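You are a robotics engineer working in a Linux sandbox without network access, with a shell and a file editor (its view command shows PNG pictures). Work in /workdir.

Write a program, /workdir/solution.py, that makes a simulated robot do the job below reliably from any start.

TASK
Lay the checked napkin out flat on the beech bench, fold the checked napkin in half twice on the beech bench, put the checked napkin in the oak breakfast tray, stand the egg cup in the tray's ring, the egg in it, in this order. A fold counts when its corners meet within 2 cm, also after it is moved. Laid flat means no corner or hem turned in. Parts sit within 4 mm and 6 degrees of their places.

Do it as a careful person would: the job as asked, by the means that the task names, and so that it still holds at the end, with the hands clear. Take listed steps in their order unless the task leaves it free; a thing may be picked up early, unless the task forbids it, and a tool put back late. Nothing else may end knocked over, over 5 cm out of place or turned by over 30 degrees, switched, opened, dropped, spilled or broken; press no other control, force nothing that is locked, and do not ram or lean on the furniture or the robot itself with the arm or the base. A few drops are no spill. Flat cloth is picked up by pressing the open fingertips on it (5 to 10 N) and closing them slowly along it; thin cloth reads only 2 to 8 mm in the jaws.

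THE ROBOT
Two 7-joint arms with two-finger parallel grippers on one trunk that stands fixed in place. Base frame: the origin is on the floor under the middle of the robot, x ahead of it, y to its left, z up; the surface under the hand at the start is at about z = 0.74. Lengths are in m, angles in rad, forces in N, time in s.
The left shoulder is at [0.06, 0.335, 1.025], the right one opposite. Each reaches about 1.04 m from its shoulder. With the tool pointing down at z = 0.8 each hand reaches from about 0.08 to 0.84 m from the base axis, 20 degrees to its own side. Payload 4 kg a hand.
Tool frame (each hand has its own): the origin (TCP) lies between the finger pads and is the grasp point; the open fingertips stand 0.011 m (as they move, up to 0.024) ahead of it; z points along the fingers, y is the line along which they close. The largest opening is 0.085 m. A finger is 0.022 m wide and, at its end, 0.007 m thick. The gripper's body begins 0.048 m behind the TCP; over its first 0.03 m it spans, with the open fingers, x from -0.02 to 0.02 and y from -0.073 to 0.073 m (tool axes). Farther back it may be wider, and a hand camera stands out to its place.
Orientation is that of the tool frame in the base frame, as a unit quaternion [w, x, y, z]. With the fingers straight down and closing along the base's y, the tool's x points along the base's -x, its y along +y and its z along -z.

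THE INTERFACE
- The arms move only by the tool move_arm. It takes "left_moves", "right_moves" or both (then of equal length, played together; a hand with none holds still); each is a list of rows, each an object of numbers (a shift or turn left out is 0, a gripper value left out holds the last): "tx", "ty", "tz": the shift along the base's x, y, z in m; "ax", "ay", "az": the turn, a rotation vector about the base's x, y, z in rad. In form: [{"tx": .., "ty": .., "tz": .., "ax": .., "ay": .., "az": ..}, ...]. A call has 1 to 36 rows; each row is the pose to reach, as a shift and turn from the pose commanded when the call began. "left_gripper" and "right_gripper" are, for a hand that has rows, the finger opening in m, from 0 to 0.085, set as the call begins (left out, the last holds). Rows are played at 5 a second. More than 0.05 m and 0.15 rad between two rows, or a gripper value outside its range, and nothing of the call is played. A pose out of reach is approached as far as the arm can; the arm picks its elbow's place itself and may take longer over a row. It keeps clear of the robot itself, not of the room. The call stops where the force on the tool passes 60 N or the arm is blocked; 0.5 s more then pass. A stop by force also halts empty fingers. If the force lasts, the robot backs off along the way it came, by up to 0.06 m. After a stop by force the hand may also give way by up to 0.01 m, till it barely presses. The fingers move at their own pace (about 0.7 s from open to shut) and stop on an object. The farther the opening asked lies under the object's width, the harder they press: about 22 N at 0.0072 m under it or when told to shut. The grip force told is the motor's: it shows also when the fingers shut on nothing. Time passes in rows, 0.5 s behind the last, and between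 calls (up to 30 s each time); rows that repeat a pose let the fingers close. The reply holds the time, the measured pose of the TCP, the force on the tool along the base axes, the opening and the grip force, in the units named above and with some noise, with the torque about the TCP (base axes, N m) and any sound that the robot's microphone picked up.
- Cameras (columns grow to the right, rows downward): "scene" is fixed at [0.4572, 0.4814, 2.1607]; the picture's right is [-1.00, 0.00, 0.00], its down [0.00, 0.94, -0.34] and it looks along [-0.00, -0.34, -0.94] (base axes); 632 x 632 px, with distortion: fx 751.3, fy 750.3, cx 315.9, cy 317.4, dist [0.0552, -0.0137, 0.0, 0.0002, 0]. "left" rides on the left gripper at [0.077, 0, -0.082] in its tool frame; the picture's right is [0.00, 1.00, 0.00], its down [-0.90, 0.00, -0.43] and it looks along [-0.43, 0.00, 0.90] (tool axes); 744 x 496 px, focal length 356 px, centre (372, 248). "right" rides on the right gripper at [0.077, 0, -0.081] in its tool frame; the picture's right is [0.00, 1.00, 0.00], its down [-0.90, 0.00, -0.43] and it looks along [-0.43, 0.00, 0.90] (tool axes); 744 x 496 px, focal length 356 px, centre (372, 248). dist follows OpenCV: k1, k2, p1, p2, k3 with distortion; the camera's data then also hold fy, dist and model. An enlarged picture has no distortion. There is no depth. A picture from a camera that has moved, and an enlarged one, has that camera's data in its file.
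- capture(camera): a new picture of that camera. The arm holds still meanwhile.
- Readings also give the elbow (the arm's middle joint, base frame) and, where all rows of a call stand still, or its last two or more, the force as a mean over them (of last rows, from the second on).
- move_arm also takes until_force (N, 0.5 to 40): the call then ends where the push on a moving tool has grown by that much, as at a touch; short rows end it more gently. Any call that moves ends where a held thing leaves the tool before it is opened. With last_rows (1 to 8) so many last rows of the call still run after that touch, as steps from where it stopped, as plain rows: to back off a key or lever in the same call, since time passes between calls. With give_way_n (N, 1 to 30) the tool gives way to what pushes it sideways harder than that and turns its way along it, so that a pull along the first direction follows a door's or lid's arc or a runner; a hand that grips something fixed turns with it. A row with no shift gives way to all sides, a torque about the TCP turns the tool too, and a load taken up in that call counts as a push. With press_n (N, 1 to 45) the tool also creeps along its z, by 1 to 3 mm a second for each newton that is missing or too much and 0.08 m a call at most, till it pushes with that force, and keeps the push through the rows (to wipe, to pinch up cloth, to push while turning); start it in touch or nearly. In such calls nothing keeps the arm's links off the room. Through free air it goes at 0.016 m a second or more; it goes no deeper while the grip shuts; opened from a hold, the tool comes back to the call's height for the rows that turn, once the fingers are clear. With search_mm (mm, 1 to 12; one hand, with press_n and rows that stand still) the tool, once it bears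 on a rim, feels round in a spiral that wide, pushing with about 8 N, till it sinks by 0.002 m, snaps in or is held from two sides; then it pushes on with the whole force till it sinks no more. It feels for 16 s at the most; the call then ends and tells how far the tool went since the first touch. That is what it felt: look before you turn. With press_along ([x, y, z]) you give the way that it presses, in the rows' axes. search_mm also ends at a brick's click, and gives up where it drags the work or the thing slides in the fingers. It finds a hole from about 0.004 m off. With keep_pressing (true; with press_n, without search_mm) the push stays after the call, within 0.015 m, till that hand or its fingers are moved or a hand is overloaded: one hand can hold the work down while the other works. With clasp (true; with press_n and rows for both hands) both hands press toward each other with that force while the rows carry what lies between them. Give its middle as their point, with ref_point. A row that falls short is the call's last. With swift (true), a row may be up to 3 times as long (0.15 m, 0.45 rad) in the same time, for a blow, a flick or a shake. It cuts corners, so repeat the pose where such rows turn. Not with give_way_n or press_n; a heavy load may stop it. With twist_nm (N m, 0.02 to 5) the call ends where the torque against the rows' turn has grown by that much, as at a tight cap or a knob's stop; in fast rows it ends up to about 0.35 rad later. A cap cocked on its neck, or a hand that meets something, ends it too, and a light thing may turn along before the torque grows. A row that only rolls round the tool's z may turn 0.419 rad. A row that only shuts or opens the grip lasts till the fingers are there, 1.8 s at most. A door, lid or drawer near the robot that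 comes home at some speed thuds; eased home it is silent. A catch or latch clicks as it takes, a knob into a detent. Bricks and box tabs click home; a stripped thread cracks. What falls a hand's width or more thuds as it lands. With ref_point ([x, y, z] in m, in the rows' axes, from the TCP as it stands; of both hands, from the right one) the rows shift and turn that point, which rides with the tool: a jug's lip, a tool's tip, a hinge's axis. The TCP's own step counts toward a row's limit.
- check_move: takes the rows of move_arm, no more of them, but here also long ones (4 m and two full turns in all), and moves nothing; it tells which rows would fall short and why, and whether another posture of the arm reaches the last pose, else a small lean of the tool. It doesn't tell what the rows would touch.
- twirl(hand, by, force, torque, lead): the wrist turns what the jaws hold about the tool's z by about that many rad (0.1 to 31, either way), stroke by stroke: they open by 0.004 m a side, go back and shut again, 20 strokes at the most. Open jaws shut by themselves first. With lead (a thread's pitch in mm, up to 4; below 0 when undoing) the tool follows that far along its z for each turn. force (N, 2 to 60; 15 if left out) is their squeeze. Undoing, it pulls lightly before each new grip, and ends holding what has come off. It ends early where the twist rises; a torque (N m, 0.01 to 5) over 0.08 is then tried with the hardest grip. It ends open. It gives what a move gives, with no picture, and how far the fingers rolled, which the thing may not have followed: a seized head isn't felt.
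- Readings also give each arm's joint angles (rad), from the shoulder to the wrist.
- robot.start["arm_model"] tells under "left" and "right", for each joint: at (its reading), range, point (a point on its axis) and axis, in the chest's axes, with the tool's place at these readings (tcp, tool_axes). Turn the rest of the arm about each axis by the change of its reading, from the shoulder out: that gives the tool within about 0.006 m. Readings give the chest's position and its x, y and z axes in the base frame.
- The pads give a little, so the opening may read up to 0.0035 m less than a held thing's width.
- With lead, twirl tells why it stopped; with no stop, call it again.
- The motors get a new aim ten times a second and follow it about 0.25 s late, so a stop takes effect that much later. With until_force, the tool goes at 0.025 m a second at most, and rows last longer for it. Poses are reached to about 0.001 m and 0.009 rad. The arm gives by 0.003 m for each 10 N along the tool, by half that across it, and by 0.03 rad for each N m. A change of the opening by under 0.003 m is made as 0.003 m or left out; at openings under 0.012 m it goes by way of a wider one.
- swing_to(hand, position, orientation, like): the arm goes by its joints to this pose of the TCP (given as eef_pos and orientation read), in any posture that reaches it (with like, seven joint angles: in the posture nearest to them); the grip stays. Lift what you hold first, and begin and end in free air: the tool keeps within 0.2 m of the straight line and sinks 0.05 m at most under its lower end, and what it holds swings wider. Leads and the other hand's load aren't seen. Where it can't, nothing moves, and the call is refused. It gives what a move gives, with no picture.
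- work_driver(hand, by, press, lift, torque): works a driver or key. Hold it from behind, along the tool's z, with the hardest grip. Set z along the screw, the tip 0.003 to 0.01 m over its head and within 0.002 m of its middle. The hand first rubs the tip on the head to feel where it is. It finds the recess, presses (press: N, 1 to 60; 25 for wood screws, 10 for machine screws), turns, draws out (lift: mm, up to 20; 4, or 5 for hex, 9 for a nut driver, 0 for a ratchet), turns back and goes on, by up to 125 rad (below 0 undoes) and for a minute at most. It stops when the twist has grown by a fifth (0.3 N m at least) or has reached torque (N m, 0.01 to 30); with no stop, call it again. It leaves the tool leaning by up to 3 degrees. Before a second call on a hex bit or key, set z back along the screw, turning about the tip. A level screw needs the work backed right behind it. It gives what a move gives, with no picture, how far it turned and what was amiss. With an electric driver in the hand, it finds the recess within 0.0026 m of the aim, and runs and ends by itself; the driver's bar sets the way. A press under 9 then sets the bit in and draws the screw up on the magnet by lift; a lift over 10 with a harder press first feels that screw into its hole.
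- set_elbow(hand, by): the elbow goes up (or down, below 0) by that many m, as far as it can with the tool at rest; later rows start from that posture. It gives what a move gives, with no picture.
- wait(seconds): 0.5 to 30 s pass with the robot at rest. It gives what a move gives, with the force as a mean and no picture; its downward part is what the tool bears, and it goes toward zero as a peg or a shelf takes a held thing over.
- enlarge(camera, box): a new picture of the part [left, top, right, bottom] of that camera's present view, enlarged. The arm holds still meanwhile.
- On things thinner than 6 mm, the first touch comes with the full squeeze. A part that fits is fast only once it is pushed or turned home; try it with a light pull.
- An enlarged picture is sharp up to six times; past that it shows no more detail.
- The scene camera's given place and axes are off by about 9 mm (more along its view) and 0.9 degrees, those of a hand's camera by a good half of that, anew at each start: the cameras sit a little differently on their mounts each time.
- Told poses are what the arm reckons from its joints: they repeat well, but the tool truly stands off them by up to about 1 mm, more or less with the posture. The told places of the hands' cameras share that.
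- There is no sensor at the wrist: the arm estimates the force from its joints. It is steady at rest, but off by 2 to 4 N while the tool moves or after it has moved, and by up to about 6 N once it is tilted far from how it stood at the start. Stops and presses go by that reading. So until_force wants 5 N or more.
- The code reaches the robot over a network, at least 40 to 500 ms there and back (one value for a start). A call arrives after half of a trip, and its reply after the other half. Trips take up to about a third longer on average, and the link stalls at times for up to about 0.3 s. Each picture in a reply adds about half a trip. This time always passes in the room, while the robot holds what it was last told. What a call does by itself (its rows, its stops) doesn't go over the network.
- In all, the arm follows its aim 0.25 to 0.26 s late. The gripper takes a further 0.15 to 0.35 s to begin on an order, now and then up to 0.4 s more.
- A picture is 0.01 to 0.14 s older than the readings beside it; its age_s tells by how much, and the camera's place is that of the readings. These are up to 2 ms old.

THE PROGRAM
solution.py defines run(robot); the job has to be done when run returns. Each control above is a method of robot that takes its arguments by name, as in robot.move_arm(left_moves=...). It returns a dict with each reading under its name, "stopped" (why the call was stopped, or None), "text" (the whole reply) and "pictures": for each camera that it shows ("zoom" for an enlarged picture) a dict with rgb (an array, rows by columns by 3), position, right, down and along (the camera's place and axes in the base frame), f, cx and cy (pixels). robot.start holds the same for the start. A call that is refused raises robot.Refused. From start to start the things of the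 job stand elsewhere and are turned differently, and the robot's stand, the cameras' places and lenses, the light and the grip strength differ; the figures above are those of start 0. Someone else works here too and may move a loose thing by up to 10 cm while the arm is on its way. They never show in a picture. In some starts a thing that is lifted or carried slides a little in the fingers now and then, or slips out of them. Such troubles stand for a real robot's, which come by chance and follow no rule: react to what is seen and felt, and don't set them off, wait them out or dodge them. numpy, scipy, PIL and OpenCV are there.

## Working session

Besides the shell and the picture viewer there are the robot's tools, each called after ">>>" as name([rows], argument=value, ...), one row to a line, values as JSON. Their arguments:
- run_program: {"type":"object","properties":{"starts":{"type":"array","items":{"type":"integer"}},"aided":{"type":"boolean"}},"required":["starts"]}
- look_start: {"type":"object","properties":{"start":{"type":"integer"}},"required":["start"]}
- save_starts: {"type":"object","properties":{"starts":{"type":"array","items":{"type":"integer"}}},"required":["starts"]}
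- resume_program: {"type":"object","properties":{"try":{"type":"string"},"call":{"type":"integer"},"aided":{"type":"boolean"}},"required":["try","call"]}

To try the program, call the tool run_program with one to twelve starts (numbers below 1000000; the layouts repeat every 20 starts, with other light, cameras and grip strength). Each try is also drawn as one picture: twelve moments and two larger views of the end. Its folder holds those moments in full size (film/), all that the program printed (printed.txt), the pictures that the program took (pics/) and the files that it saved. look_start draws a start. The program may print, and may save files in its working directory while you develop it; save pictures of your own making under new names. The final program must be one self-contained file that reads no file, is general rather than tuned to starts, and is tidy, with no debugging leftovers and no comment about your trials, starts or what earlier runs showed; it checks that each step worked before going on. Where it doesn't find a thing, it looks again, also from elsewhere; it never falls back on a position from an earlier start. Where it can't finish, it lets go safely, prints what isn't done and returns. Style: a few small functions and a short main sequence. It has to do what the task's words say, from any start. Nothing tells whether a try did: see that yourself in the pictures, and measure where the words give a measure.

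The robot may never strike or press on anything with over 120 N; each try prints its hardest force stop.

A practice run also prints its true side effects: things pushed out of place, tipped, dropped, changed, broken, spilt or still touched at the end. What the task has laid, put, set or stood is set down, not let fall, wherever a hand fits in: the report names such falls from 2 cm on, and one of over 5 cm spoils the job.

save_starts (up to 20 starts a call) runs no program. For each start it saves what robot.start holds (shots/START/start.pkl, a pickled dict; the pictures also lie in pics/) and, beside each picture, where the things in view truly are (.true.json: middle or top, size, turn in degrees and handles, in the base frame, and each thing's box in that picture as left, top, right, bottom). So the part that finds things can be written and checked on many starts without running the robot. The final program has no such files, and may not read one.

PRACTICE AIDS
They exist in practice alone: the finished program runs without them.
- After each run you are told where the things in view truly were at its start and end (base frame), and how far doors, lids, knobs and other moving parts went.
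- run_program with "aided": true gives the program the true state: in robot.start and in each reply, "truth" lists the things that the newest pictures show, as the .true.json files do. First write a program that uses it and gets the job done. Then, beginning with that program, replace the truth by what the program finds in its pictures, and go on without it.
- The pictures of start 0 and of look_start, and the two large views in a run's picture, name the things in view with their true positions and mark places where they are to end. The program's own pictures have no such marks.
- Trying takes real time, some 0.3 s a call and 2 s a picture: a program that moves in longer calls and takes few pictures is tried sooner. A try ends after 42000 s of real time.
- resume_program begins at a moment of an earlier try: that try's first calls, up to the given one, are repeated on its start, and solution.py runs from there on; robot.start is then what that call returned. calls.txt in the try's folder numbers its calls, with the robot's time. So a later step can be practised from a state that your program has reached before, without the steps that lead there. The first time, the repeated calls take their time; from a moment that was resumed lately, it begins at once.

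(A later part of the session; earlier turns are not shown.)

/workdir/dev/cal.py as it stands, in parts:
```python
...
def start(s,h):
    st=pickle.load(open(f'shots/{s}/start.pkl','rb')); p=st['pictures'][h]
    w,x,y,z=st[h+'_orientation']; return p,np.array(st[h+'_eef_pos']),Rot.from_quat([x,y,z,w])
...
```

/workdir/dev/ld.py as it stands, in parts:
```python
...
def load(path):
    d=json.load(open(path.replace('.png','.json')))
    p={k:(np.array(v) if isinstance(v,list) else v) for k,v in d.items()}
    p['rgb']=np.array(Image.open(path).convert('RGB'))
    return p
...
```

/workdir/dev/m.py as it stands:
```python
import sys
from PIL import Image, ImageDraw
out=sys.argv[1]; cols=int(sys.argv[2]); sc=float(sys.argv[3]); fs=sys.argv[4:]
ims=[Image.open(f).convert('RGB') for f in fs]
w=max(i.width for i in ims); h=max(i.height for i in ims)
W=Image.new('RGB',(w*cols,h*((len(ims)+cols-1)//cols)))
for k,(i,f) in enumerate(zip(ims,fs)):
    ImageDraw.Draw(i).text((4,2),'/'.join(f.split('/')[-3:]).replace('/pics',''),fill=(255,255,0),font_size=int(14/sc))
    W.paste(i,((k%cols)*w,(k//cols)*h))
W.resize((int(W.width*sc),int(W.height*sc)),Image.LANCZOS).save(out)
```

```bash
cd /workdir; python3 dev/m.py /tmp/a.png 2 0.9 shots/0/pics/000_scene.png shots/14/pics/000_scene.png shots/14/pics/000_left.png shots/14/pics/000_right.png; python3 - <<'E'
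import pickle
s=pickle.load(open('/workdir/shots/14/start.pkl','rb'))
print(s.keys()); print(s['arm_model']['right'])
E
cat dev/kin.py | head -40
```

```text
dict_keys(['stopped', 'text', 'time_s', 'left_eef_pos', 'left_orientation', 'left_contact_force', 'left_moment', 'left_opening', 'left_grip_force', 'left_joint angles', 'left_elbow', 'right_eef_pos', 'right_orientation', 'right_contact_force', 'right_moment', 'right_opening', 'right_grip_force', 'right_joint angles', 'right_elbow', 'chest position', 'chest axes', 'pictures', 'arm_model'])
{'at': [-0.72379, 0.54105, -1.38893, 1.45892, 0.53128, 1.57254, 2.50839], 'range': [[-3.05433, 3.05433], [-2.19911, 2.19911], [-3.05433, 3.05433], [0.03491, 2.53073], [-3.05433, 3.05433], [-2.04204, 2.04204], [-3.05433, 3.05433]], 'point': [[0.06, -0.33, -0.1284], [0.0564, -0.334, 0.0], [0.1334, -0.4106, 0.1803], [0.2114, -0.4779, 0.3639], [0.376, -0.35, 0.3677], [0.4613, -0.2872, 0.3681], [0.4614, -0.2869, 0.2006]], 'axis': [[0.0, 0.0, 1.0], [0.6622, 0.7493, 0.0], [-0.386, 0.3411, -0.8571], [-0.5119, 0.6938, 0.5066], [-0.8058, -0.5922, -0.003], [-0.5922, 0.8058, -0.0002], [-0.0011, -0.0006, 1.0]], 'slides': [False, False, False, False, False, False, False], 'tcp': [0.4615, -0.2868, 0.0586], 'tool_axes': [[-1.0, -0.0007, -0.0011], [-0.0007, 1.0, 0.0006], [0.0011, 0.0006, -1.0]]}
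import numpy as np
from scipy.spatial.transform import Rotation as Rot
CHEST=np.array([0,0,1.025])
def fk(m,q):
    R=np.eye(3); t=np.zeros(3); pts=[]; axs=[]
    for a,p,q0,qi in zip(np.array(m['axis']),np.array(m['point']),m['at'],q):
        pts.append(R@p+t); axs.append(R@a)
        Q=Rot.from_rotvec(a/np.linalg.norm(a)*(qi-q0)).as_matrix()
        t=t+R@(p-Q@p); R=R@Q
    return R@m['tcp']+t+CHEST, R@np.array(m['tool_axes']).T, np.array(pts)+CHEST, np.array(axs)
def ik(m,p,R,q,pref=None,it=100):
    q=np.array(q,float); lo,hi=np.array(m['range']).T
    for _ in range(it):
        p0,R0,pts,axs=fk(m,q)
        e=np.r_[p-p0,0.3*Rot.from_matrix(R.as_matrix()@R0.T).as_rotvec()]
        J=np.r_[np.cross(axs,p0-pts).T,0.3*axs.T]
        Ji=J.T@np.linalg.inv(J@J.T+1e-4*np.eye(6))
        dq=Ji@e
        if pref is not None: dq+=0.2*(np.eye(7)-Ji@J)@((pref-q)*[1,0,1,0,1,0,0])*(_<it-15)
        q=np.clip(q+dq*min(1,0.3/max(1e-9,abs(dq).max())),lo,hi)
    return q,np.linalg.norm(e),pts
def tool(heading,lean=0.0,toward=0.0):
    R=Rot.from_euler('z',heading)*Rot.from_quat([1,0,0,0])
    return Rot.from_rotvec(lean*np.array([np.sin(toward),-np.cos(toward),0]))*R
if __name__=='__main__':
    import pickle
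    np.set_printoptions(precision=2,suppress=True,linewidth=160)
    d=pickle.load(open('shots/0/start.pkl','rb')); M=d['arm_model']
    for h,s in (('right',-1),('left',1)):
        m=M[h]; q0=np.array(m['at']); q0[6]=0
        pref=np.array([0,0,-0.5,0,0.3,0,0])
        for p,R in [((0.45,s*0.25,1.05),tool(0)),((0.45,s*0.25,1.05),tool(-s*np.pi/2)),((0.45,s*0.25,1.05),tool(s*np.pi/2)),((0.55,s*0.1,1.3),tool(0,0.8,-s*0.5)),((0.55,-s*0.1,1.3),tool(0,0.8,-s*0.7)),((0.55,-s*0.2,1.3),tool(0,1.0,-s*0.9)),((0.68,s*0.03,0.765),tool(0)),((0.35,-s*0.25,0.765),tool(0)),((0.36,-s*0.42,0.79),tool(0)),((0.4,-s*0.53,0.79),tool(0,0.6,-s*1.2))]:
            q,e,pts=ik(m,np.array(p),R,q0,pref)
            print(h,p,q,round(e,4),'elbow',pts[3],'wrist',pts[5])
```

View /tmp/a.png

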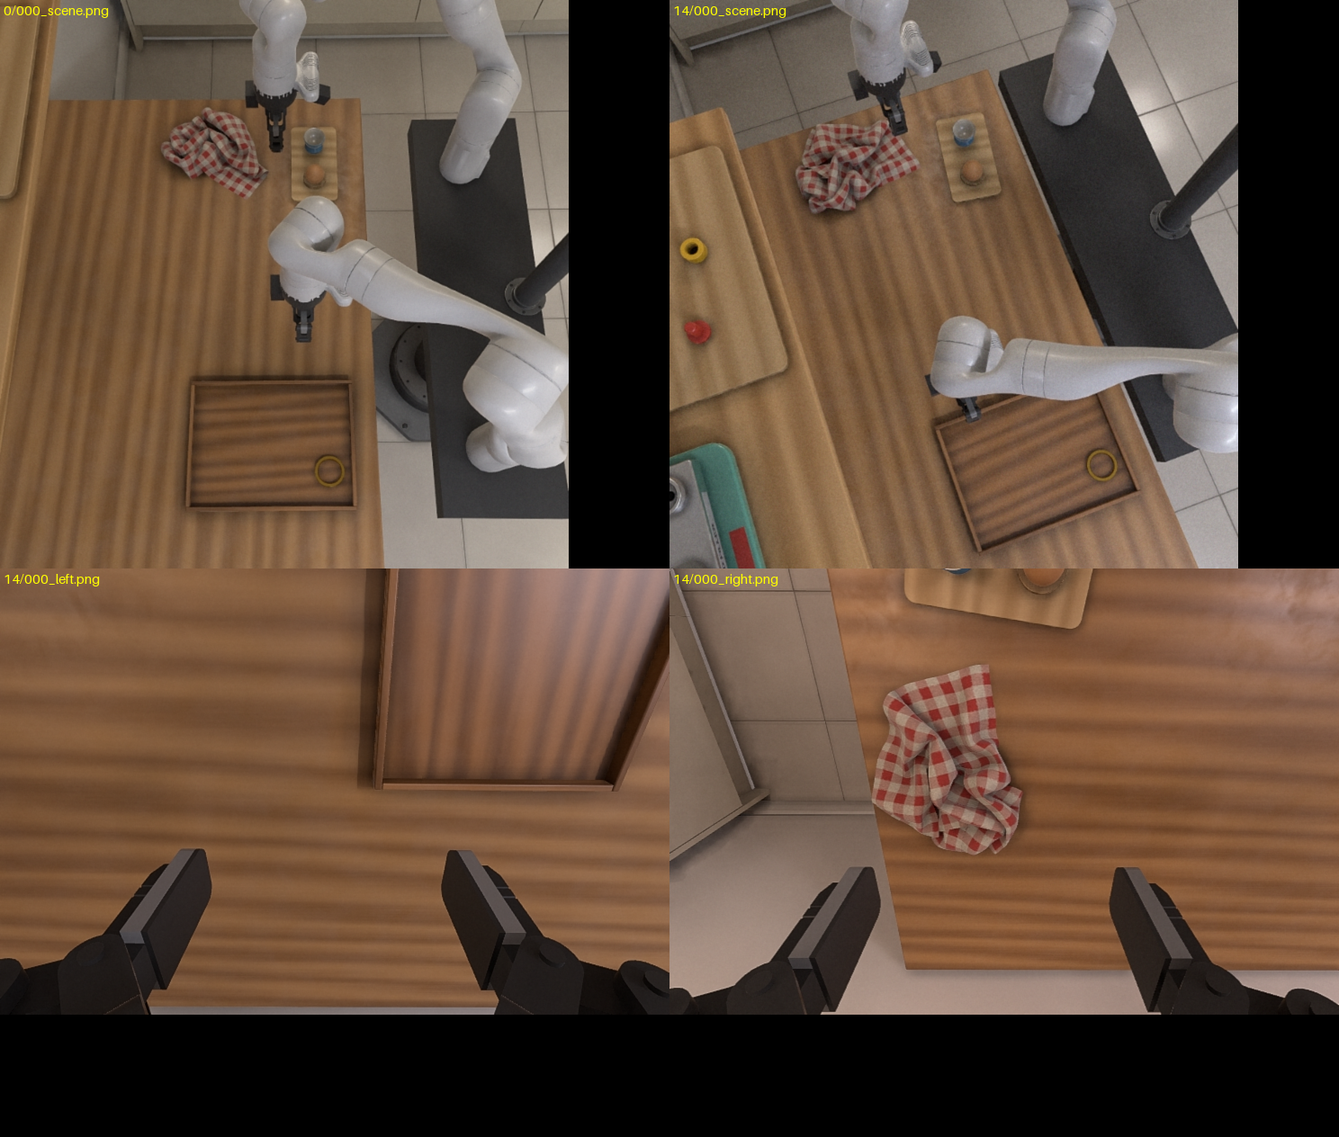

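```bash
cd /workdir; grep -n "14[5-9]\.[0-9] s" runs/031_start14/calls.txt runs/036_start14/calls.txt runs/059_start14/calls.txt; head -4 runs/059_start14/log.txt | cut -c1-400; head -3 runs/059_start14/printed.txt; ls dev/lock; grep -n "^HALVES\|^def middle_spots" -A0 dev/p3_v2.py; sed -n '/^def fold_once/,/^def fold_again/p' dev/p3_v2.py
```

```text
runs/031_start14/calls.txt:70:70 146.0 s move_arm
runs/036_start14/calls.txt:67:67 146.8 s move_arm
runs/036_start14/calls.txt:68:68 147.0 s capture
runs/036_start14/calls.txt:69:69 148.2 s wait
runs/036_start14/calls.txt:70:70 148.3 s capture
runs/036_start14/calls.txt:71:71 148.5 s capture
runs/036_start14/calls.txt:72:72 149.1 s capture
runs/059_start14/calls.txt:67:67 146.8 s move_arm
runs/059_start14/calls.txt:68:68 147.0 s capture
runs/059_start14/calls.txt:69:69 148.2 s wait
runs/059_start14/calls.txt:70:70 148.3 s capture
runs/059_start14/calls.txt:71:71 148.5 s capture
runs/059_start14/calls.txt:72:72 149.3 s capture
[1] resumed t=148.2 real=2 {'seconds': 0.5}  l [0.3701, 0.0304, 1.0434] F[-0.6, 0.5, 0.3] o0.0851 g0.0 q7 -1.18 | r [0.4199, -0.48, 1.0441] F[2.6, -1.2, 0.4] o0.0851 g0.1 q7 0.002
      NAPKIN [[364, -156, 749], [367, 213, 741], [369, 220, 741], [365, -157, 741]] 0.51 0.75
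[2] resumed t=148.2 real=3 {'camera': 'left'}  
      NAPKIN [[364, -156, 749], [367, 213, 741], [369, 220, 741], [365, -157, 741]] 0.51 0.75
variant 0 (0.06, 0.034, 0.018, 7, 0.25, 0.009)
rucked [[-5 13] [0 -5] [-1 -1] [-1 6]] [(0.0343, 0.1), (0.0157, 0.0)] 0.754
edge moved 0.0103
41:HALVES = [(0.27, 0.206, 0), (0.27, 0.176, 0), (0.18, 0.141, -0.1), (0.085, 0.086, -0.2), (0.005, 0.016, -0.4), (0, 0.006, -0.4)]
--
288:def middle_spots(arms, site, cloth, edges):
def fold_once(arms, site, cloth):
    """Lift the flat napkin by the middles of two hems and lay it down doubled, the fold at the far side."""
    near_left, near_right, far_right, far_left = cloth.four_tips()
    pinch(arms, middle_spots(arms, site, cloth, {'left': (far_left, near_left), 'right': (near_right, far_right)})[0], GATHER)
    drape(arms, np.array([site.napkin_place()[0] + NAPKIN / 4, site.y]), unit(0), HALVES)


def fold_again(arms, site, cloth):ls: cannot access 'dev/lock': No such file or directory
```

```bash
cd /workdir; ls; ls dev; mkdir -p dev/lock; wc -l dev/*.py; cat dev/build.sh
```

```text
__pycache__
dev
pics
runs
shots
solution.py
start0
act1.py
build.sh
cal.py
crop.py
e1.py
e10.py
e11.py
e2.py
e3.py
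e4.py
e5.py
e6.py
e7.py
e8.py
e9.py
ids.py
kin.py
last.sh
ld.py
lib0.py
lib1.py
log.py
m.py
mock.py
p1_vision.py
p2_arms.py
p3_napkin.py
p3_old.py
p3_v2.py
p4_egg.py
sv.py
t1.py
t2.py
t3.py
t4.py
tops.py
vis.py
x1.py
x10.py
x2.py
x3.py
x4.py
x5.py
x6.py
x7.py
x8.py
x9.py
    33 dev/act1.py
    41 dev/cal.py
    10 dev/crop.py
    32 dev/e1.py
    65 dev/e10.py
    30 dev/e11.py
    22 dev/e2.py
    41 dev/e3.py
    40 dev/e4.py
   102 dev/e5.py
    61 dev/e6.py
    54 dev/e7.py
    41 dev/e8.py
    60 dev/e9.py
     3 dev/ids.py
    34 dev/kin.py
    12 dev/ld.py
    60 dev/lib0.py
    82 dev/lib1.py
    82 dev/log.py
    10 dev/m.py
    66 dev/mock.py
   359 dev/p1_vision.py
   161 dev/p2_arms.py
   403 dev/p3_napkin.py
   325 dev/p3_old.py
   343 dev/p3_v2.py
   132 dev/p4_egg.py
    22 dev/sv.py
    34 dev/t1.py
    14 dev/t2.py
    14 dev/t3.py
    11 dev/t4.py
    11 dev/tops.py
    76 dev/vis.py
    47 dev/x1.py
    51 dev/x10.py
    51 dev/x2.py
    35 dev/x3.py
    44 dev/x4.py
    29 dev/x5.py
    35 dev/x6.py
    34 dev/x7.py
    15 dev/x8.py
    54 dev/x9.py
  3281 total
#!/bin/bash
cd /workdir; cat dev/p1_vision.py dev/p2_arms.py dev/p3_napkin.py dev/p4_egg.py dev/log.py dev/$1.py > solution.py; python3 -c "import solution"
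```

```bash
cd /workdir; cat dev/p1_vision.py
```

```text
"""Spread and fold the napkin, lay it in the tray, then set the egg cup in its ring and the egg in the cup."""
from collections import namedtuple

import cv2
import numpy as np
from scipy import ndimage
from scipy.optimize import least_squares
from scipy.spatial.transform import Rotation

HANDS = ('left', 'right')
SIDE = {'left': 1, 'right': -1}
BENCH = 0.74                    # height of the bench top
NAPKIN = 0.374                  # side of the napkin as it lies
CHECK = 0.03                    # period of its stripes
HEM = 0.01                      # width of the stripe along each hem
TRAY = np.array([0.32, 0.244, 0.762])      # length and width inside the rim, and the rim's height
TRAY_FLOOR = 0.746
RIM = 0.008                     # thickness of the tray's rim
BOARD = np.array([0.11, 0.2, 0.75])
OPEN = 0.085                    # widest opening of the jaws
TIP = 0.024                     # how far the shut fingertips stand ahead of the TCP


# ---------------------------------------------------------------- geometry

def unit(angle):
    return np.array([np.cos(angle), np.sin(angle)])


def bearing(v):
    return np.arctan2(v[1], v[0])


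def wrap(angle, mid=0.0, period=2 * np.pi):
    return mid + (angle - mid + period / 2) % period - period / 2


def norm(v):
    return np.linalg.norm(v, axis=-1)


def along(v):
    return v / norm(v)[..., None]


def left_of(v):
    return v[..., ::-1] * [-1, 1]


def lifted(xy, z):
    xy = np.asarray(xy, float)
    return np.concatenate([xy, np.broadcast_to(z, xy.shape[:-1])[..., None]], -1)


# ---------------------------------------------------------------- pictures

def axes(pic):
    return np.array([pic['right'], pic['down'], pic['along']])


def project(pic, points):
    q = (points - pic['position']) @ axes(pic).T
    return q[..., :2] / np.maximum(q[..., 2:], 1e-3) * pic['f'] + [pic['cx'], pic['cy']]


def pixels(image, px):
    return ndimage.map_coordinates(image, [px[..., 1] - 0.5, px[..., 0] - 0.5], order=1, mode='nearest')


def remounted(pic, fix):
    """The picture with its camera shifted by fix[:3] and turned by fix[3:], in the camera's own axes."""
    right, down, ahead = Rotation.from_rotvec(fix[3:] @ axes(pic)).apply(axes(pic))
    return dict(pic, position=pic['position'] + fix[:3] @ axes(pic), right=right, down=down, along=ahead)


def mount_error(pic, to_base):
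    """How a hand camera truly sits, from the edges of the open finger pads in its picture."""
    edges = [((0.0111, 0.0438, -0.022), (0.0111, 0.0438, 0.008), (0, 1, 0)),
             ((-0.0111, 0.0425, -0.019), (-0.0111, 0.0425, 0.007), (-1, 0, 0)),
             ((-0.007, 0.0425, 0.011), (0.007, 0.0425, 0.011), (0, 0, 1))]
    model = np.array([np.linspace((a, n), (b, n), 14) * [1, s, 1] for s in (1, -1) for a, b, n in edges])
    points = to_base(model[:, :, 0].reshape(-1, 3))
    px = project(pic, points)
    normal = along(left_of(np.gradient(px.reshape(6, -1, 2), axis=1).reshape(-1, 2)))
    brighter = project(pic, to_base((model[:, :, 0] + 0.001 * model[:, :, 1]).reshape(-1, 3))) - px
    normal *= np.sign(np.sum(normal * brighter, 1))[:, None]
    grey = pic['rgb'].astype(np.float32).mean(-1)
    shifts = np.mgrid[-12:12.1:0.75, -12:12.1:0.75, -24:25:2].reshape(3, -1).T / 1000
    q, n = project(pic, points[::2] - (shifts @ axes(pic))[:, None]), 2.5 * normal[::2]
    soft = cv2.GaussianBlur(np.log(grey + 4), (0, 0), 1.5)
    fix = np.r_[shifts[np.argmax(np.tanh(3 * (pixels(soft, q + n) - pixels(soft, q - n))).mean(1))], 0, 0, 0]
    grey, n = cv2.GaussianBlur(grey, (0, 0), 0.7), normal[:, None]
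    for reach in (4, 2.5):
        q = project(remounted(pic, fix), points)[:, None] + np.arange(-reach, reach, 0.1)[:, None] * n
        found = q[np.arange(len(q)), np.argmax(pixels(grey, q + n) - pixels(grey, q - n), 1)]
        fix = least_squares(lambda f: np.r_[np.sum((project(remounted(pic, f), points) - found) * normal, 1), f[3:] / 0.004],
                            fix, loss='soft_l1', f_scale=0.5, x_scale=1e-3).x
    return fix


def past_fingers(pic, to_base):
    """Mask of the pixels that the open fingers leave free."""
    free = np.ones(pic['rgb'].shape[:2], np.uint8)
    sections = [(0.0125, 0.0125, 0.0415, 0.052), (-0.005, 0.013, 0.0415, 0.059), (-0.04, 0.02, 0.0415, 0.078)]
    for side in (1, -1):
        box = np.array([(s * x, side * y, z) for z, x, *ys in sections for y in ys for s in (1, -1)])
        cv2.fillConvexPoly(free, cv2.convexHull(project(pic, to_base(box)).astype(np.int32)), 0)
    free[int(project(pic, to_base(np.array([0.0, 0, -0.018])))[1]):] = 0
    return free


class Top:
    """A picture redrawn as seen from straight above, on the plane at height z: rows run along x, columns along y."""

    def __init__(self, pic, centre, half, z=BENCH + 0.002, res=0.001):
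        self.res, self.origin = res, np.asarray(centre[:2]) - half
        n = int(2 * half / res)
        px = project(pic, lifted(self.xy(np.mgrid[:n, :n].transpose(1, 2, 0)), z)).astype(np.float32) - 0.5
        self.seen = cv2.remap(pic['free'], px, None, cv2.INTER_NEAREST) > 0
        self.seen[[0, -1]] = self.seen[:, [0, -1]] = False
        self.rgb = cv2.remap(np.ascontiguousarray(pic['rgb']), px, None, cv2.INTER_LINEAR, borderMode=cv2.BORDER_REPLICATE)
        self.log = np.log(cv2.GaussianBlur(self.rgb.astype(np.float32), (0, 0), 0.8) + 4)
        r, g, b = self.log.transpose(2, 0, 1)
        self.red, self.tan, self.light = r - g, g - b, (r + g + b) / 3

    def xy(self, ij):
        return self.origin + np.asarray(ij) * self.res

    def at(self, image, xy):
        ij = (xy - self.origin) / self.res
        return ndimage.map_coordinates(image.astype(np.float32), [ij[..., 0], ij[..., 1]], order=1, mode='nearest')


def blur(image, sigma):
    return cv2.GaussianBlur(image.astype(np.float32), (0, 0), sigma)


def disc(radius):
    return cv2.getStructuringElement(cv2.MORPH_ELLIPSE, (2 * max(1, round(radius)) + 1,) * 2)


def grow(mask, radius):
    return cv2.dilate(mask.astype(np.uint8), disc(radius)) > 0


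def shrink(mask, radius):
    return cv2.erode(mask.astype(np.uint8), disc(radius)) > 0


def biggest(mask, weight):
    labels, n = ndimage.label(mask)
    return labels == 1 + np.argmax(ndimage.sum(weight, labels, range(1, n + 1))) if n else mask


# ---------------------------------------------------------------- seeing the napkin

Corner = namedtuple('Corner', 'xy back ahead index match')    # back and ahead: its two sides, going anticlockwise
Hem = namedtuple('Hem', 'ends ways sense clean')              # a stretch from a corner on, its ways run anticlockwise


def napkin_mask(top):
    mm = 0.001 / top.res
    lit = top.seen & (top.light > 3.2)
    if not lit.any():
        return None
    redder = top.red - top.tan
    checks = lit & (redder > max(0.5, np.percentile(redder[lit], 20) + 0.6)) & (top.red > 0.55)
    checks = grow(shrink(checks, 1.5 * mm), 1.5 * mm)
    near = biggest(grow(checks, 24 * mm), checks)
    checks &= near
    if checks.sum() < 600 * mm * mm:
        return None
    core = shrink(grow(checks, 24 * mm), 25 * mm)
    cloth = np.median(top.tan[core])
    around = grow(near, 15 * mm) & ~near & top.seen & (top.tan > cloth + 0.12)
    wood = np.median(top.tan[around]) if around.any() else cloth + 0.3
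    sure = near & top.seen & (blur(top.tan, 1.5 * mm) < cloth + 0.25 * (wood - cloth)) | core
    sure = biggest(grow(shrink(sure, 2 * mm), 2 * mm), checks)
    rim = grow(sure, 8 * mm) & ~grow(sure, 3 * mm) & top.seen
    wood = (blur(np.minimum(top.tan, wood) * rim, 8 * mm) + 0.01 * wood) / (blur(rim, 8 * mm) + 0.01)
    mask = grow(sure, 6 * mm) & top.seen & (top.tan < (cloth + wood) / 2) | shrink(sure, 2 * mm)
    mask &= grow(shrink(mask, 2 * mm), 3 * mm)
    return ndimage.binary_fill_holes(biggest(mask, checks))


def outline(top, mask):
    """The mask's border, anticlockwise, one point a millimetre."""
    c = max(cv2.findContours(mask.astype(np.uint8), cv2.RETR_EXTERNAL, cv2.CHAIN_APPROX_NONE)[0], key=len)[:, 0, ::-1]
    c = ndimage.gaussian_filter1d(top.xy(c), 1.5, axis=0, mode='wrap')
    if np.sum(left_of(c) * np.roll(c, -1, 0)) < 0:
        c = c[::-1]
    c = c - 0.5 * top.res * left_of(along(np.roll(c, -2, 0) - np.roll(c, 2, 0) + 1e-9))
    c = np.vstack([c, c[:1]])
    s = np.r_[0, np.cumsum(norm(np.diff(c, axis=0)))]
    return np.stack([np.interp(np.arange(0, s[-1], 0.001), s, k) for k in c.T], 1)


def stripes(depth):
    """The pattern at a depth from a hem: 1 in the hem's own colour, -1 in the other."""
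    return np.clip(2 * np.sin((HEM - depth) * 2 * np.pi / CHECK), -1, 1)


def standard(v):
    v = v - v.mean(-1, keepdims=True)
    return v / (norm(v)[..., None] + 1e-6)


class Cloth:
    """The napkin in one picture: its outline, its corners and its stripes."""

    def __init__(self, top, mask):
        self.top, self.mask, self.dye = top, mask, np.exp(-top.red)
        self.edge = outline(top, mask)
        self.centre = (self.edge.min(0) + self.edge.max(0)) / 2
        self.whole = top.seen[grow(mask, 10)].all()
        self.area = mask.sum() * top.res ** 2
        n = len(self.edge)
        back, ahead = along(np.roll(self.edge, 30, 0) - self.edge), along(np.roll(self.edge, -30, 0) - self.edge)
        bend = np.where(np.sum(left_of(ahead) * back, 1) > 0, np.sum(back * ahead, 1), -1)
        tips = [i for i in range(n) if bend[i] > -0.65 and bend[i] == bend[np.arange(i - 25, i + 26) % n].max()]
        in_sight = shrink(top.seen, 7)
        self.tips = [self.corner_at(i) for i in tips if top.at(in_sight, self.piece(i - 30, i + 30)).all()]
        self.way = along(ndimage.gaussian_filter1d(self.edge, 12, axis=0, order=1, mode='wrap'))
        depth = np.arange(0.002, 0.033, 0.001)
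        band = top.at(self.dye, self.edge[:, None] + depth[:, None] * left_of(self.way)[:, None])
        self.hemlike = standard(ndimage.uniform_filter1d(band, 30, axis=0, mode='wrap')) @ standard(stripes(depth))

    def piece(self, i, j):
        return self.edge[np.arange(i, j) % len(self.edge)]

    def corner_at(self, i):
        """A tip of the outline, and how well its stripes match those at a true corner."""
        sides = self.piece(i - 42, i - 6)[::-1], self.piece(i + 7, i + 43)
        back, ahead = (along(np.polyfit(np.arange(36), s, 1)[0]) for s in sides)
        lengths = np.linalg.lstsq(np.stack([back, -ahead], 1), sides[1].mean(0) - sides[0].mean(0), rcond=None)[0]
        xy = sides[0].mean(0) + lengths[0] * back
        u, v = np.mgrid[0.003:0.048:0.0015, 0.003:0.048:0.0015].reshape(2, -1)
        grid = xy + u[:, None] * back + v[:, None] * ahead
        if norm(xy - self.edge[i]) > 0.012:
            return Corner(self.edge[i], back, ahead, i, 0.0)
        dye = standard(self.top.at(self.dye, grid))
        return Corner(xy, back, ahead, i, np.sqrt(2) * min(abs(dye @ standard(stripes(d))) for d in (u, v)))

    def promise(self, tip):
        """How likely a tip is a free corner: true to the pattern, crisp and far out."""
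        offsets = [(self.piece(tip.index + i, tip.index + i + 35) - tip.xy) @ left_of(side) for i, side in ((-35, tip.back), (0, tip.ahead))]
        return tip.match - min(0.5, 250 * np.sqrt(np.mean(np.square(offsets)))) + 12 * norm(tip.xy - self.edge.mean(0))

    def hem_match(self, a, b):
        """How well the stripes along the outline from corner a to corner b match a hem, at the worst place."""
        match = self.hemlike[np.arange(a.index + 30, a.index + (b.index - a.index) % len(self.edge) - 30) % len(self.edge)]
        return max(match.min(), -match.max()) if len(match) > 70 else 0.0

    def hems(self):
        """The long stretches of hem that run straight from a tip."""
        found = []
        for tip in self.tips:
            for sense, side in ((1, tip.ahead), (-1, tip.back)):
                i = (tip.index + sense * np.arange(40, 345)) % len(self.edge)
                match = self.hemlike[i] * np.sign(self.hemlike[i[0]])
                n = np.argmin(np.r_[(match > 0.3) & (sense * self.way[i] @ side > 0.8), False])
                if n < 190 or match[:n].mean() < 0.62:
                    continue
                ways = self.way[i[0]], self.way[i[n - 15]]
                end = self.edge[i[n - 1]] + 0.015 * sense * ways[1]
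                mate = self.tip_near(end, 0.03) if n > 280 else None
                found.append(Hem((tip.xy, mate.xy if mate else end), ways, sense, tip.match + (mate.match if mate else 0)))
        return found

    def four_tips(self):
        """The tips at the corners of the box; None if one is lacking."""
        tips = [self.tip_near(xy, 0.05) for xy in self.box()]
        return tips if all(tips) else None

    def box(self):
        """The corners of the least rectangle round the outline, anticlockwise from the near left one."""
        box = cv2.boxPoints(cv2.minAreaRect(self.edge.astype(np.float32))).astype(float)
        return np.array(sorted(box, key=lambda xy: wrap(bearing(xy - box.mean(0)), 1.5 * np.pi)))

    def tip_near(self, xy, reach):
        return min((t for t in self.tips if norm(t.xy - xy) < reach), key=lambda t: norm(t.xy - xy), default=None)

    def stripe_phase(self, xy, direction, depths=(0.008, 0.038)):
        """Distance from xy, a point on the outline, along its direction to the nearest middle of a red stripe."""
        s = np.arange(-0.04, 0.0401, 0.001)
        band = xy + s[:, None, None] * direction + np.arange(*depths, 0.001)[:, None] * left_of(direction)
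        weight = np.exp(-0.5 * (s / 0.015) ** 2)[:, None] * self.top.at(shrink(self.mask & self.top.seen, 2), band)
        k = np.broadcast_to(2 * np.pi / CHECK * s[:, None], weight.shape)
        rows = np.concatenate([np.stack([np.cos(k), np.sin(k)], -1), np.broadcast_to(np.eye(k.shape[1]), k.shape + k.shape[1:])], -1)
        root = np.sqrt(weight).ravel()
        c = np.linalg.lstsq(rows.reshape(root.size, -1) * root[:, None], -self.top.at(self.dye, band).ravel() * root, rcond=None)[0]
        return bearing(c) * CHECK / (2 * np.pi)


def see_napkin(pic, centre, half, res=0.001):
    top = Top(pic, centre, half, res=res)
    mask = napkin_mask(top)
    return None if mask is None else Cloth(top, mask)


# ---------------------------------------------------------------- seeing the tray and the board

Frame = namedtuple('Frame', 'xy turn match')


def rectangle(size, frame):
    ex = unit(frame.turn)
    return frame.xy + np.array([(1, 1), (-1, 1), (-1, -1), (1, -1)]) * size[:2] / 2 @ np.array([ex, left_of(ex)])


def depth_in(size, frame, xy):
    """How far a point lies inside a rectangle; below 0 outside it."""
    return cv2.pointPolygonTest(rectangle(size, frame).astype(np.float32), tuple(map(float, xy)), True)


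def find_rectangle(pic, size, centre, half, step):
    """Where the light steps up (or down, below 0) going out over all four sides of a rectangle of this size."""
    best = Frame(np.asarray(centre, float), 0.0, 0.0)
    for res, turns in ((0.003, np.arange(-0.7, 0.71, 0.035)), (0.001, np.arange(-0.035, 0.036, 0.007))):
        top = Top(pic, best.xy, half, size[2], res)
        light = np.where(top.seen, top.light, np.nan)
        a, b, n = round(size[0] / 2 / res), round(size[1] / 2 / res), len(light)
        found = []
        for turn in best.turn + turns:
            warp = cv2.getRotationMatrix2D((n / 2, n / 2), -np.degrees(turn), 1)
            gx, gy = np.tanh(np.nan_to_num(np.gradient(cv2.warpAffine(light, warp, (n, n), borderValue=np.nan))) / step)
            gx, gy = ndimage.uniform_filter1d(gx, 2 * b, 1), ndimage.uniform_filter1d(gy, 2 * a, 0)
            score = (gx[2 * a:, b:-b] - gx[:-2 * a, b:-b] + gy[a:-a, 2 * b:] - gy[a:-a, :-2 * b]) / 4
            i, j = (np.unravel_index(np.argmax(score), score.shape) + np.array([a, b]) - n / 2) * res
            found.append(Frame(top.xy(n / 2) + i * unit(turn) + j * left_of(unit(turn)), turn, float(score.max())))
        best, half = max(found, key=lambda f: f.match), max(size[:2]) / 2 + 0.02
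    return best


# ---------------------------------------------------------------- seeing the round things

# level: height of the widest circle over the foot; hue: weights of the red, tan and light by which it stands out;
# hold: height of the fingertips on it; early: how much too soon the hand may be stopped when it is set in its place
Round = namedtuple('Round', 'name radius level hue hold early')
CUP = Round('egg cup', 0.025, 0.042, (-0.5, -0.5, 0), 0.022, 0.004)
EGG = Round('egg', 0.0215, 0.026, (2, 0.7, 0.15), 0.016, 0.009)
RING = Round('ring', 0.03, 0.01, (-0.6, 0.6, 0.15), None, None)
Circle = namedtuple('Circle', 'xy match')


def find_circle(pic, thing, centre, half, floor):
    """The middle of a round thing that stands at height floor: where its hue steps down all round."""
    for res, gap, step in ((0.0015, 0.003, 0.05), (0.0004, 0.0012, 0.15)):
        top = Top(pic, centre, half + thing.radius + gap, floor + thing.level, res)
        hue = blur(np.dot(np.stack([top.red, top.tan, top.light], -1), thing.hue), 0.0006 / res)
        hue[~top.seen | grow(shrink(top.red - top.tan > 0.45, 0.002 / res), 0.008 / res)] = np.nan
        ways = unit(np.arange(48) * np.pi / 24).T
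        steps = (np.subtract(*(np.roll(hue, np.rint(-r / res * way).astype(int), (0, 1)) for r in (thing.radius - gap, thing.radius + gap)))
                 for way in ways)
        edge = int((thing.radius + gap) / res)
        score = sum(np.nan_to_num(np.tanh(s / step)) for s in steps)[edge:-edge, edge:-edge] / len(ways)
        centre = top.xy(np.add(np.unravel_index(np.argmax(score), score.shape), edge))
        match, half = score.max() if res > 0.001 else match, 0.004
    return Circle(centre, match)
```

```bash
cd /workdir; cat dev/p2_arms.py
```

```text
# ---------------------------------------------------------------- moving the arms

class Trouble(Exception):
    """A step did not go as planned."""


def pose(xy, height, heading=0.0, lean=(0, 0)):
    """Place of the shut fingertips over the bench, bearing of the camera's side, and the fingers' lean to x and y."""
    return np.array([xy[0], xy[1], BENCH + height, heading, *lean], float)


def raised(p, by):
    return p + [0, 0, by, 0, 0, 0]


def moved(p, by):
    return p + [by[0], by[1], 0, 0, 0, 0]


def attitude(p):
    return Rotation.from_rotvec([p[5], -p[4], 0]) * Rotation.from_euler('xz', [np.pi, p[3]])


def behind(p, distance):
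    return p[:3] - distance * attitude(p).apply([0, 0, 1])


def shoulder(hand):
    return np.array([0.06, SIDE[hand] * 0.335, 1.025])


def reaches(hand, p, margin=0.0):
    return 0.235 + margin < norm(behind(p, TIP + 0.31) - shoulder(hand)) < 0.71 - margin


def leaned(hand, p, way=None):
    """The pose, with the fingers leaning (only along way, if given) as far as the arm's reach needs."""
    way = along(p[:2] - shoulder(hand)[:2]) if way is None else way
    tries = (p + [0, 0, 0, 0, *(sign * lean * way)] for lean in np.arange(0, 1.1, 0.02) for sign in (1, -1))
    return next((q for q in tries if reaches(hand, q)), p)


def round_shoulder(hand, a, b):
    """A pose half-way from a to b; where that way passes too near the shoulder, one that leads round it."""
    way = np.linspace(a, b, 21)
    wrists = np.array([behind(p, TIP + 0.31) for p in way]) - shoulder(hand)
    i = np.argmin(norm(wrists))
    return moved(way[i], (0.27 - norm(wrists[i, :2])) * along(wrists[i, :2])) if norm(wrists[i]) < 0.234 else way[10]


def easy(hand, xy, heading, period=2 * np.pi):
    """The heading, as the wrist takes it with the least twist."""
    return wrap(heading, bearing(xy - shoulder(hand)[:2]) - 0.3 * SIDE[hand], period)


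def above(xy, height):
    """A pose from which the hand's camera looks down on xy; it keeps back from the wall shelf."""
    x = min(xy[0] - 0.07, 0.5)
    return pose((x, xy[1]), height, 0, (0.28 + (xy[0] - 0.07 - x) / (height + 0.15), 0))


def parked(hand):
    return pose((0.42, SIDE[hand] * 0.48), 0.28)


class Arms:
    """Both arms and their cameras, worked by poses."""

    def __init__(self, robot):
        self.robot, self.reply = robot, robot.start
        self.aim = {h: self.pose(h) for h in HANDS}
        self.grip = {h: OPEN for h in HANDS}
        self.mount = {h: mount_error(robot.start['pictures'][h], self.to_base(h)) for h in HANDS}
        for hand in HANDS:
            if self.reply[hand + '_joint angles'][2] > 0:
                self.swing(hand, parked(hand))

    def attitude(self, hand):
        return Rotation.from_quat(np.roll(self.reply[hand + '_orientation'], -1))

    def to_base(self, hand):
        return lambda points: self.attitude(hand).apply(points) + self.reply[hand + '_eef_pos']

    def pose(self, hand):
        down = self.attitude(hand).apply([0, 0, 1])
        p = np.r_[self.to_base(hand)([0, 0, TIP]), 0, np.arccos(np.clip(-down[2], -1, 1)) * unit(bearing(down))]
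        forearm = bearing(behind(p, TIP + 0.31) - self.reply[hand + '_elbow'])
        heading = -(attitude(p).inv() * self.attitude(hand)).as_rotvec()[2]
        p[3] = wrap(heading, forearm - SIDE[hand] * self.reply[hand + '_joint angles'][6])
        return p

    def opening(self, hand):
        return self.reply[hand + '_opening']

    def holds(self, hand):
        return self.opening(hand) > self.grip[hand] + (0.0015 if self.grip[hand] else 0.0007)

    def row(self, hand, p):
        shift = behind(p, TIP) - behind(self.aim[hand], TIP)
        turn = (attitude(p) * attitude(self.aim[hand]).inv()).as_rotvec()
        return dict(zip(('tx', 'ty', 'tz', 'ax', 'ay', 'az'), np.r_[shift, turn].tolist()))

    def play(self, paths, grip=None, **mode):
        if grip is not None:
            self.grip.update({h: float(grip) for h in paths})
            mode.update({h + '_gripper': float(grip) for h in paths})
        for i in range(0, len(next(iter(paths.values()))), 36):
            self.reply = self.robot.move_arm(**{h + '_moves': [self.row(h, p) for p in path[i:i + 36]]
                                                for h, path in paths.items()}, **mode)
            self.aim.update({h: raised(self.pose(h), -0.0003 * mode.get('press_n', 0)) for h in paths})
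            if 'until_force' in mode:
                return
            if self.reply['stopped']:
                raise Trouble(self.reply['stopped'])
            for hand, path in paths.items():
                goal = path[:i + 36][-1]
                if 'press_n' not in mode and norm(self.aim[hand][:3] - goal[:3]) > 0.012 + 0.25 * (goal[2] - BENCH):
                    raise Trouble('a hand fell short of its place')

    def go(self, goals, grip=None, step=0.045, rest=0, **mode):
        """Move each hand named in goals in straight lines through its poses."""
        ways = {h: np.array([self.aim[h]] + [leaned(h, p) for p in np.atleast_2d(g)]) for h, g in goals.items()}
        legs = np.diff(list(ways.values()), axis=1)
        turning = abs(legs[..., 3]) + norm(legs[..., 4:])
        rows = np.maximum((norm(legs[..., :3]) + TIP * norm(legs[..., 4:])) / step, turning / 0.145).max(0)
        marks = np.r_[0, np.cumsum(np.maximum(1, np.ceil(rows)))]
        times = np.arange(1, marks[-1] + 1 + rest)
        self.play({h: np.stack([np.interp(times, marks, k) for k in way.T], 1) for h, way in ways.items()}, grip, **mode)

    def still(self, hands, rows=1, grip=None, **mode):
        self.play({h: [self.aim[h]] * rows for h in hands}, grip, **mode)

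    def lift(self, hands, by, grip=None, step=0.025):
        self.go({h: raised(self.aim[h], by) for h in hands}, grip, step)

    def travel(self, goals, grip=OPEN):
        """Go through free air: rise first, keep off the shoulder, and come down only at the end."""
        def route(hand, start, goal):
            level = max(min(start[2], goal[2]), BENCH + 0.1)
            a, b = (raised(p, max(0, level - p[2])) for p in (start, goal))
            return [a, round_shoulder(hand, a, b), b, goal]
        self.go({h: route(h, self.aim[h], p) for h, p in goals.items()}, grip, rest=1)

    def swing(self, hand, p):
        """Go to a pose by the joints, into the usual posture."""
        like = [-0.15, 0.3, -0.5, 1.55, 0.15, 1.33, -SIDE[hand] * p[3] - 0.3]
        self.reply = self.robot.swing_to(hand=hand, position=behind(p, TIP).tolist(), like=list(map(float, like)),
                                         orientation=np.roll(attitude(p).as_quat(), 1).tolist())
        self.aim[hand] = self.pose(hand)

    def look(self, hand):
        pic = remounted(self.robot.capture(camera=hand)['pictures'][hand], self.mount[hand])
        return dict(pic, free=past_fingers(pic, self.to_base(hand)))

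    def look_at(self, xy, height, hand=None):
        """A picture of a place on the bench, with the other hand out of the way."""
        hand = hand or ('left' if xy[1] > 0.02 else 'right')
        self.travel({h: above(xy, height) if h == hand else parked(h) for h in HANDS})
        return self.look(hand)
```

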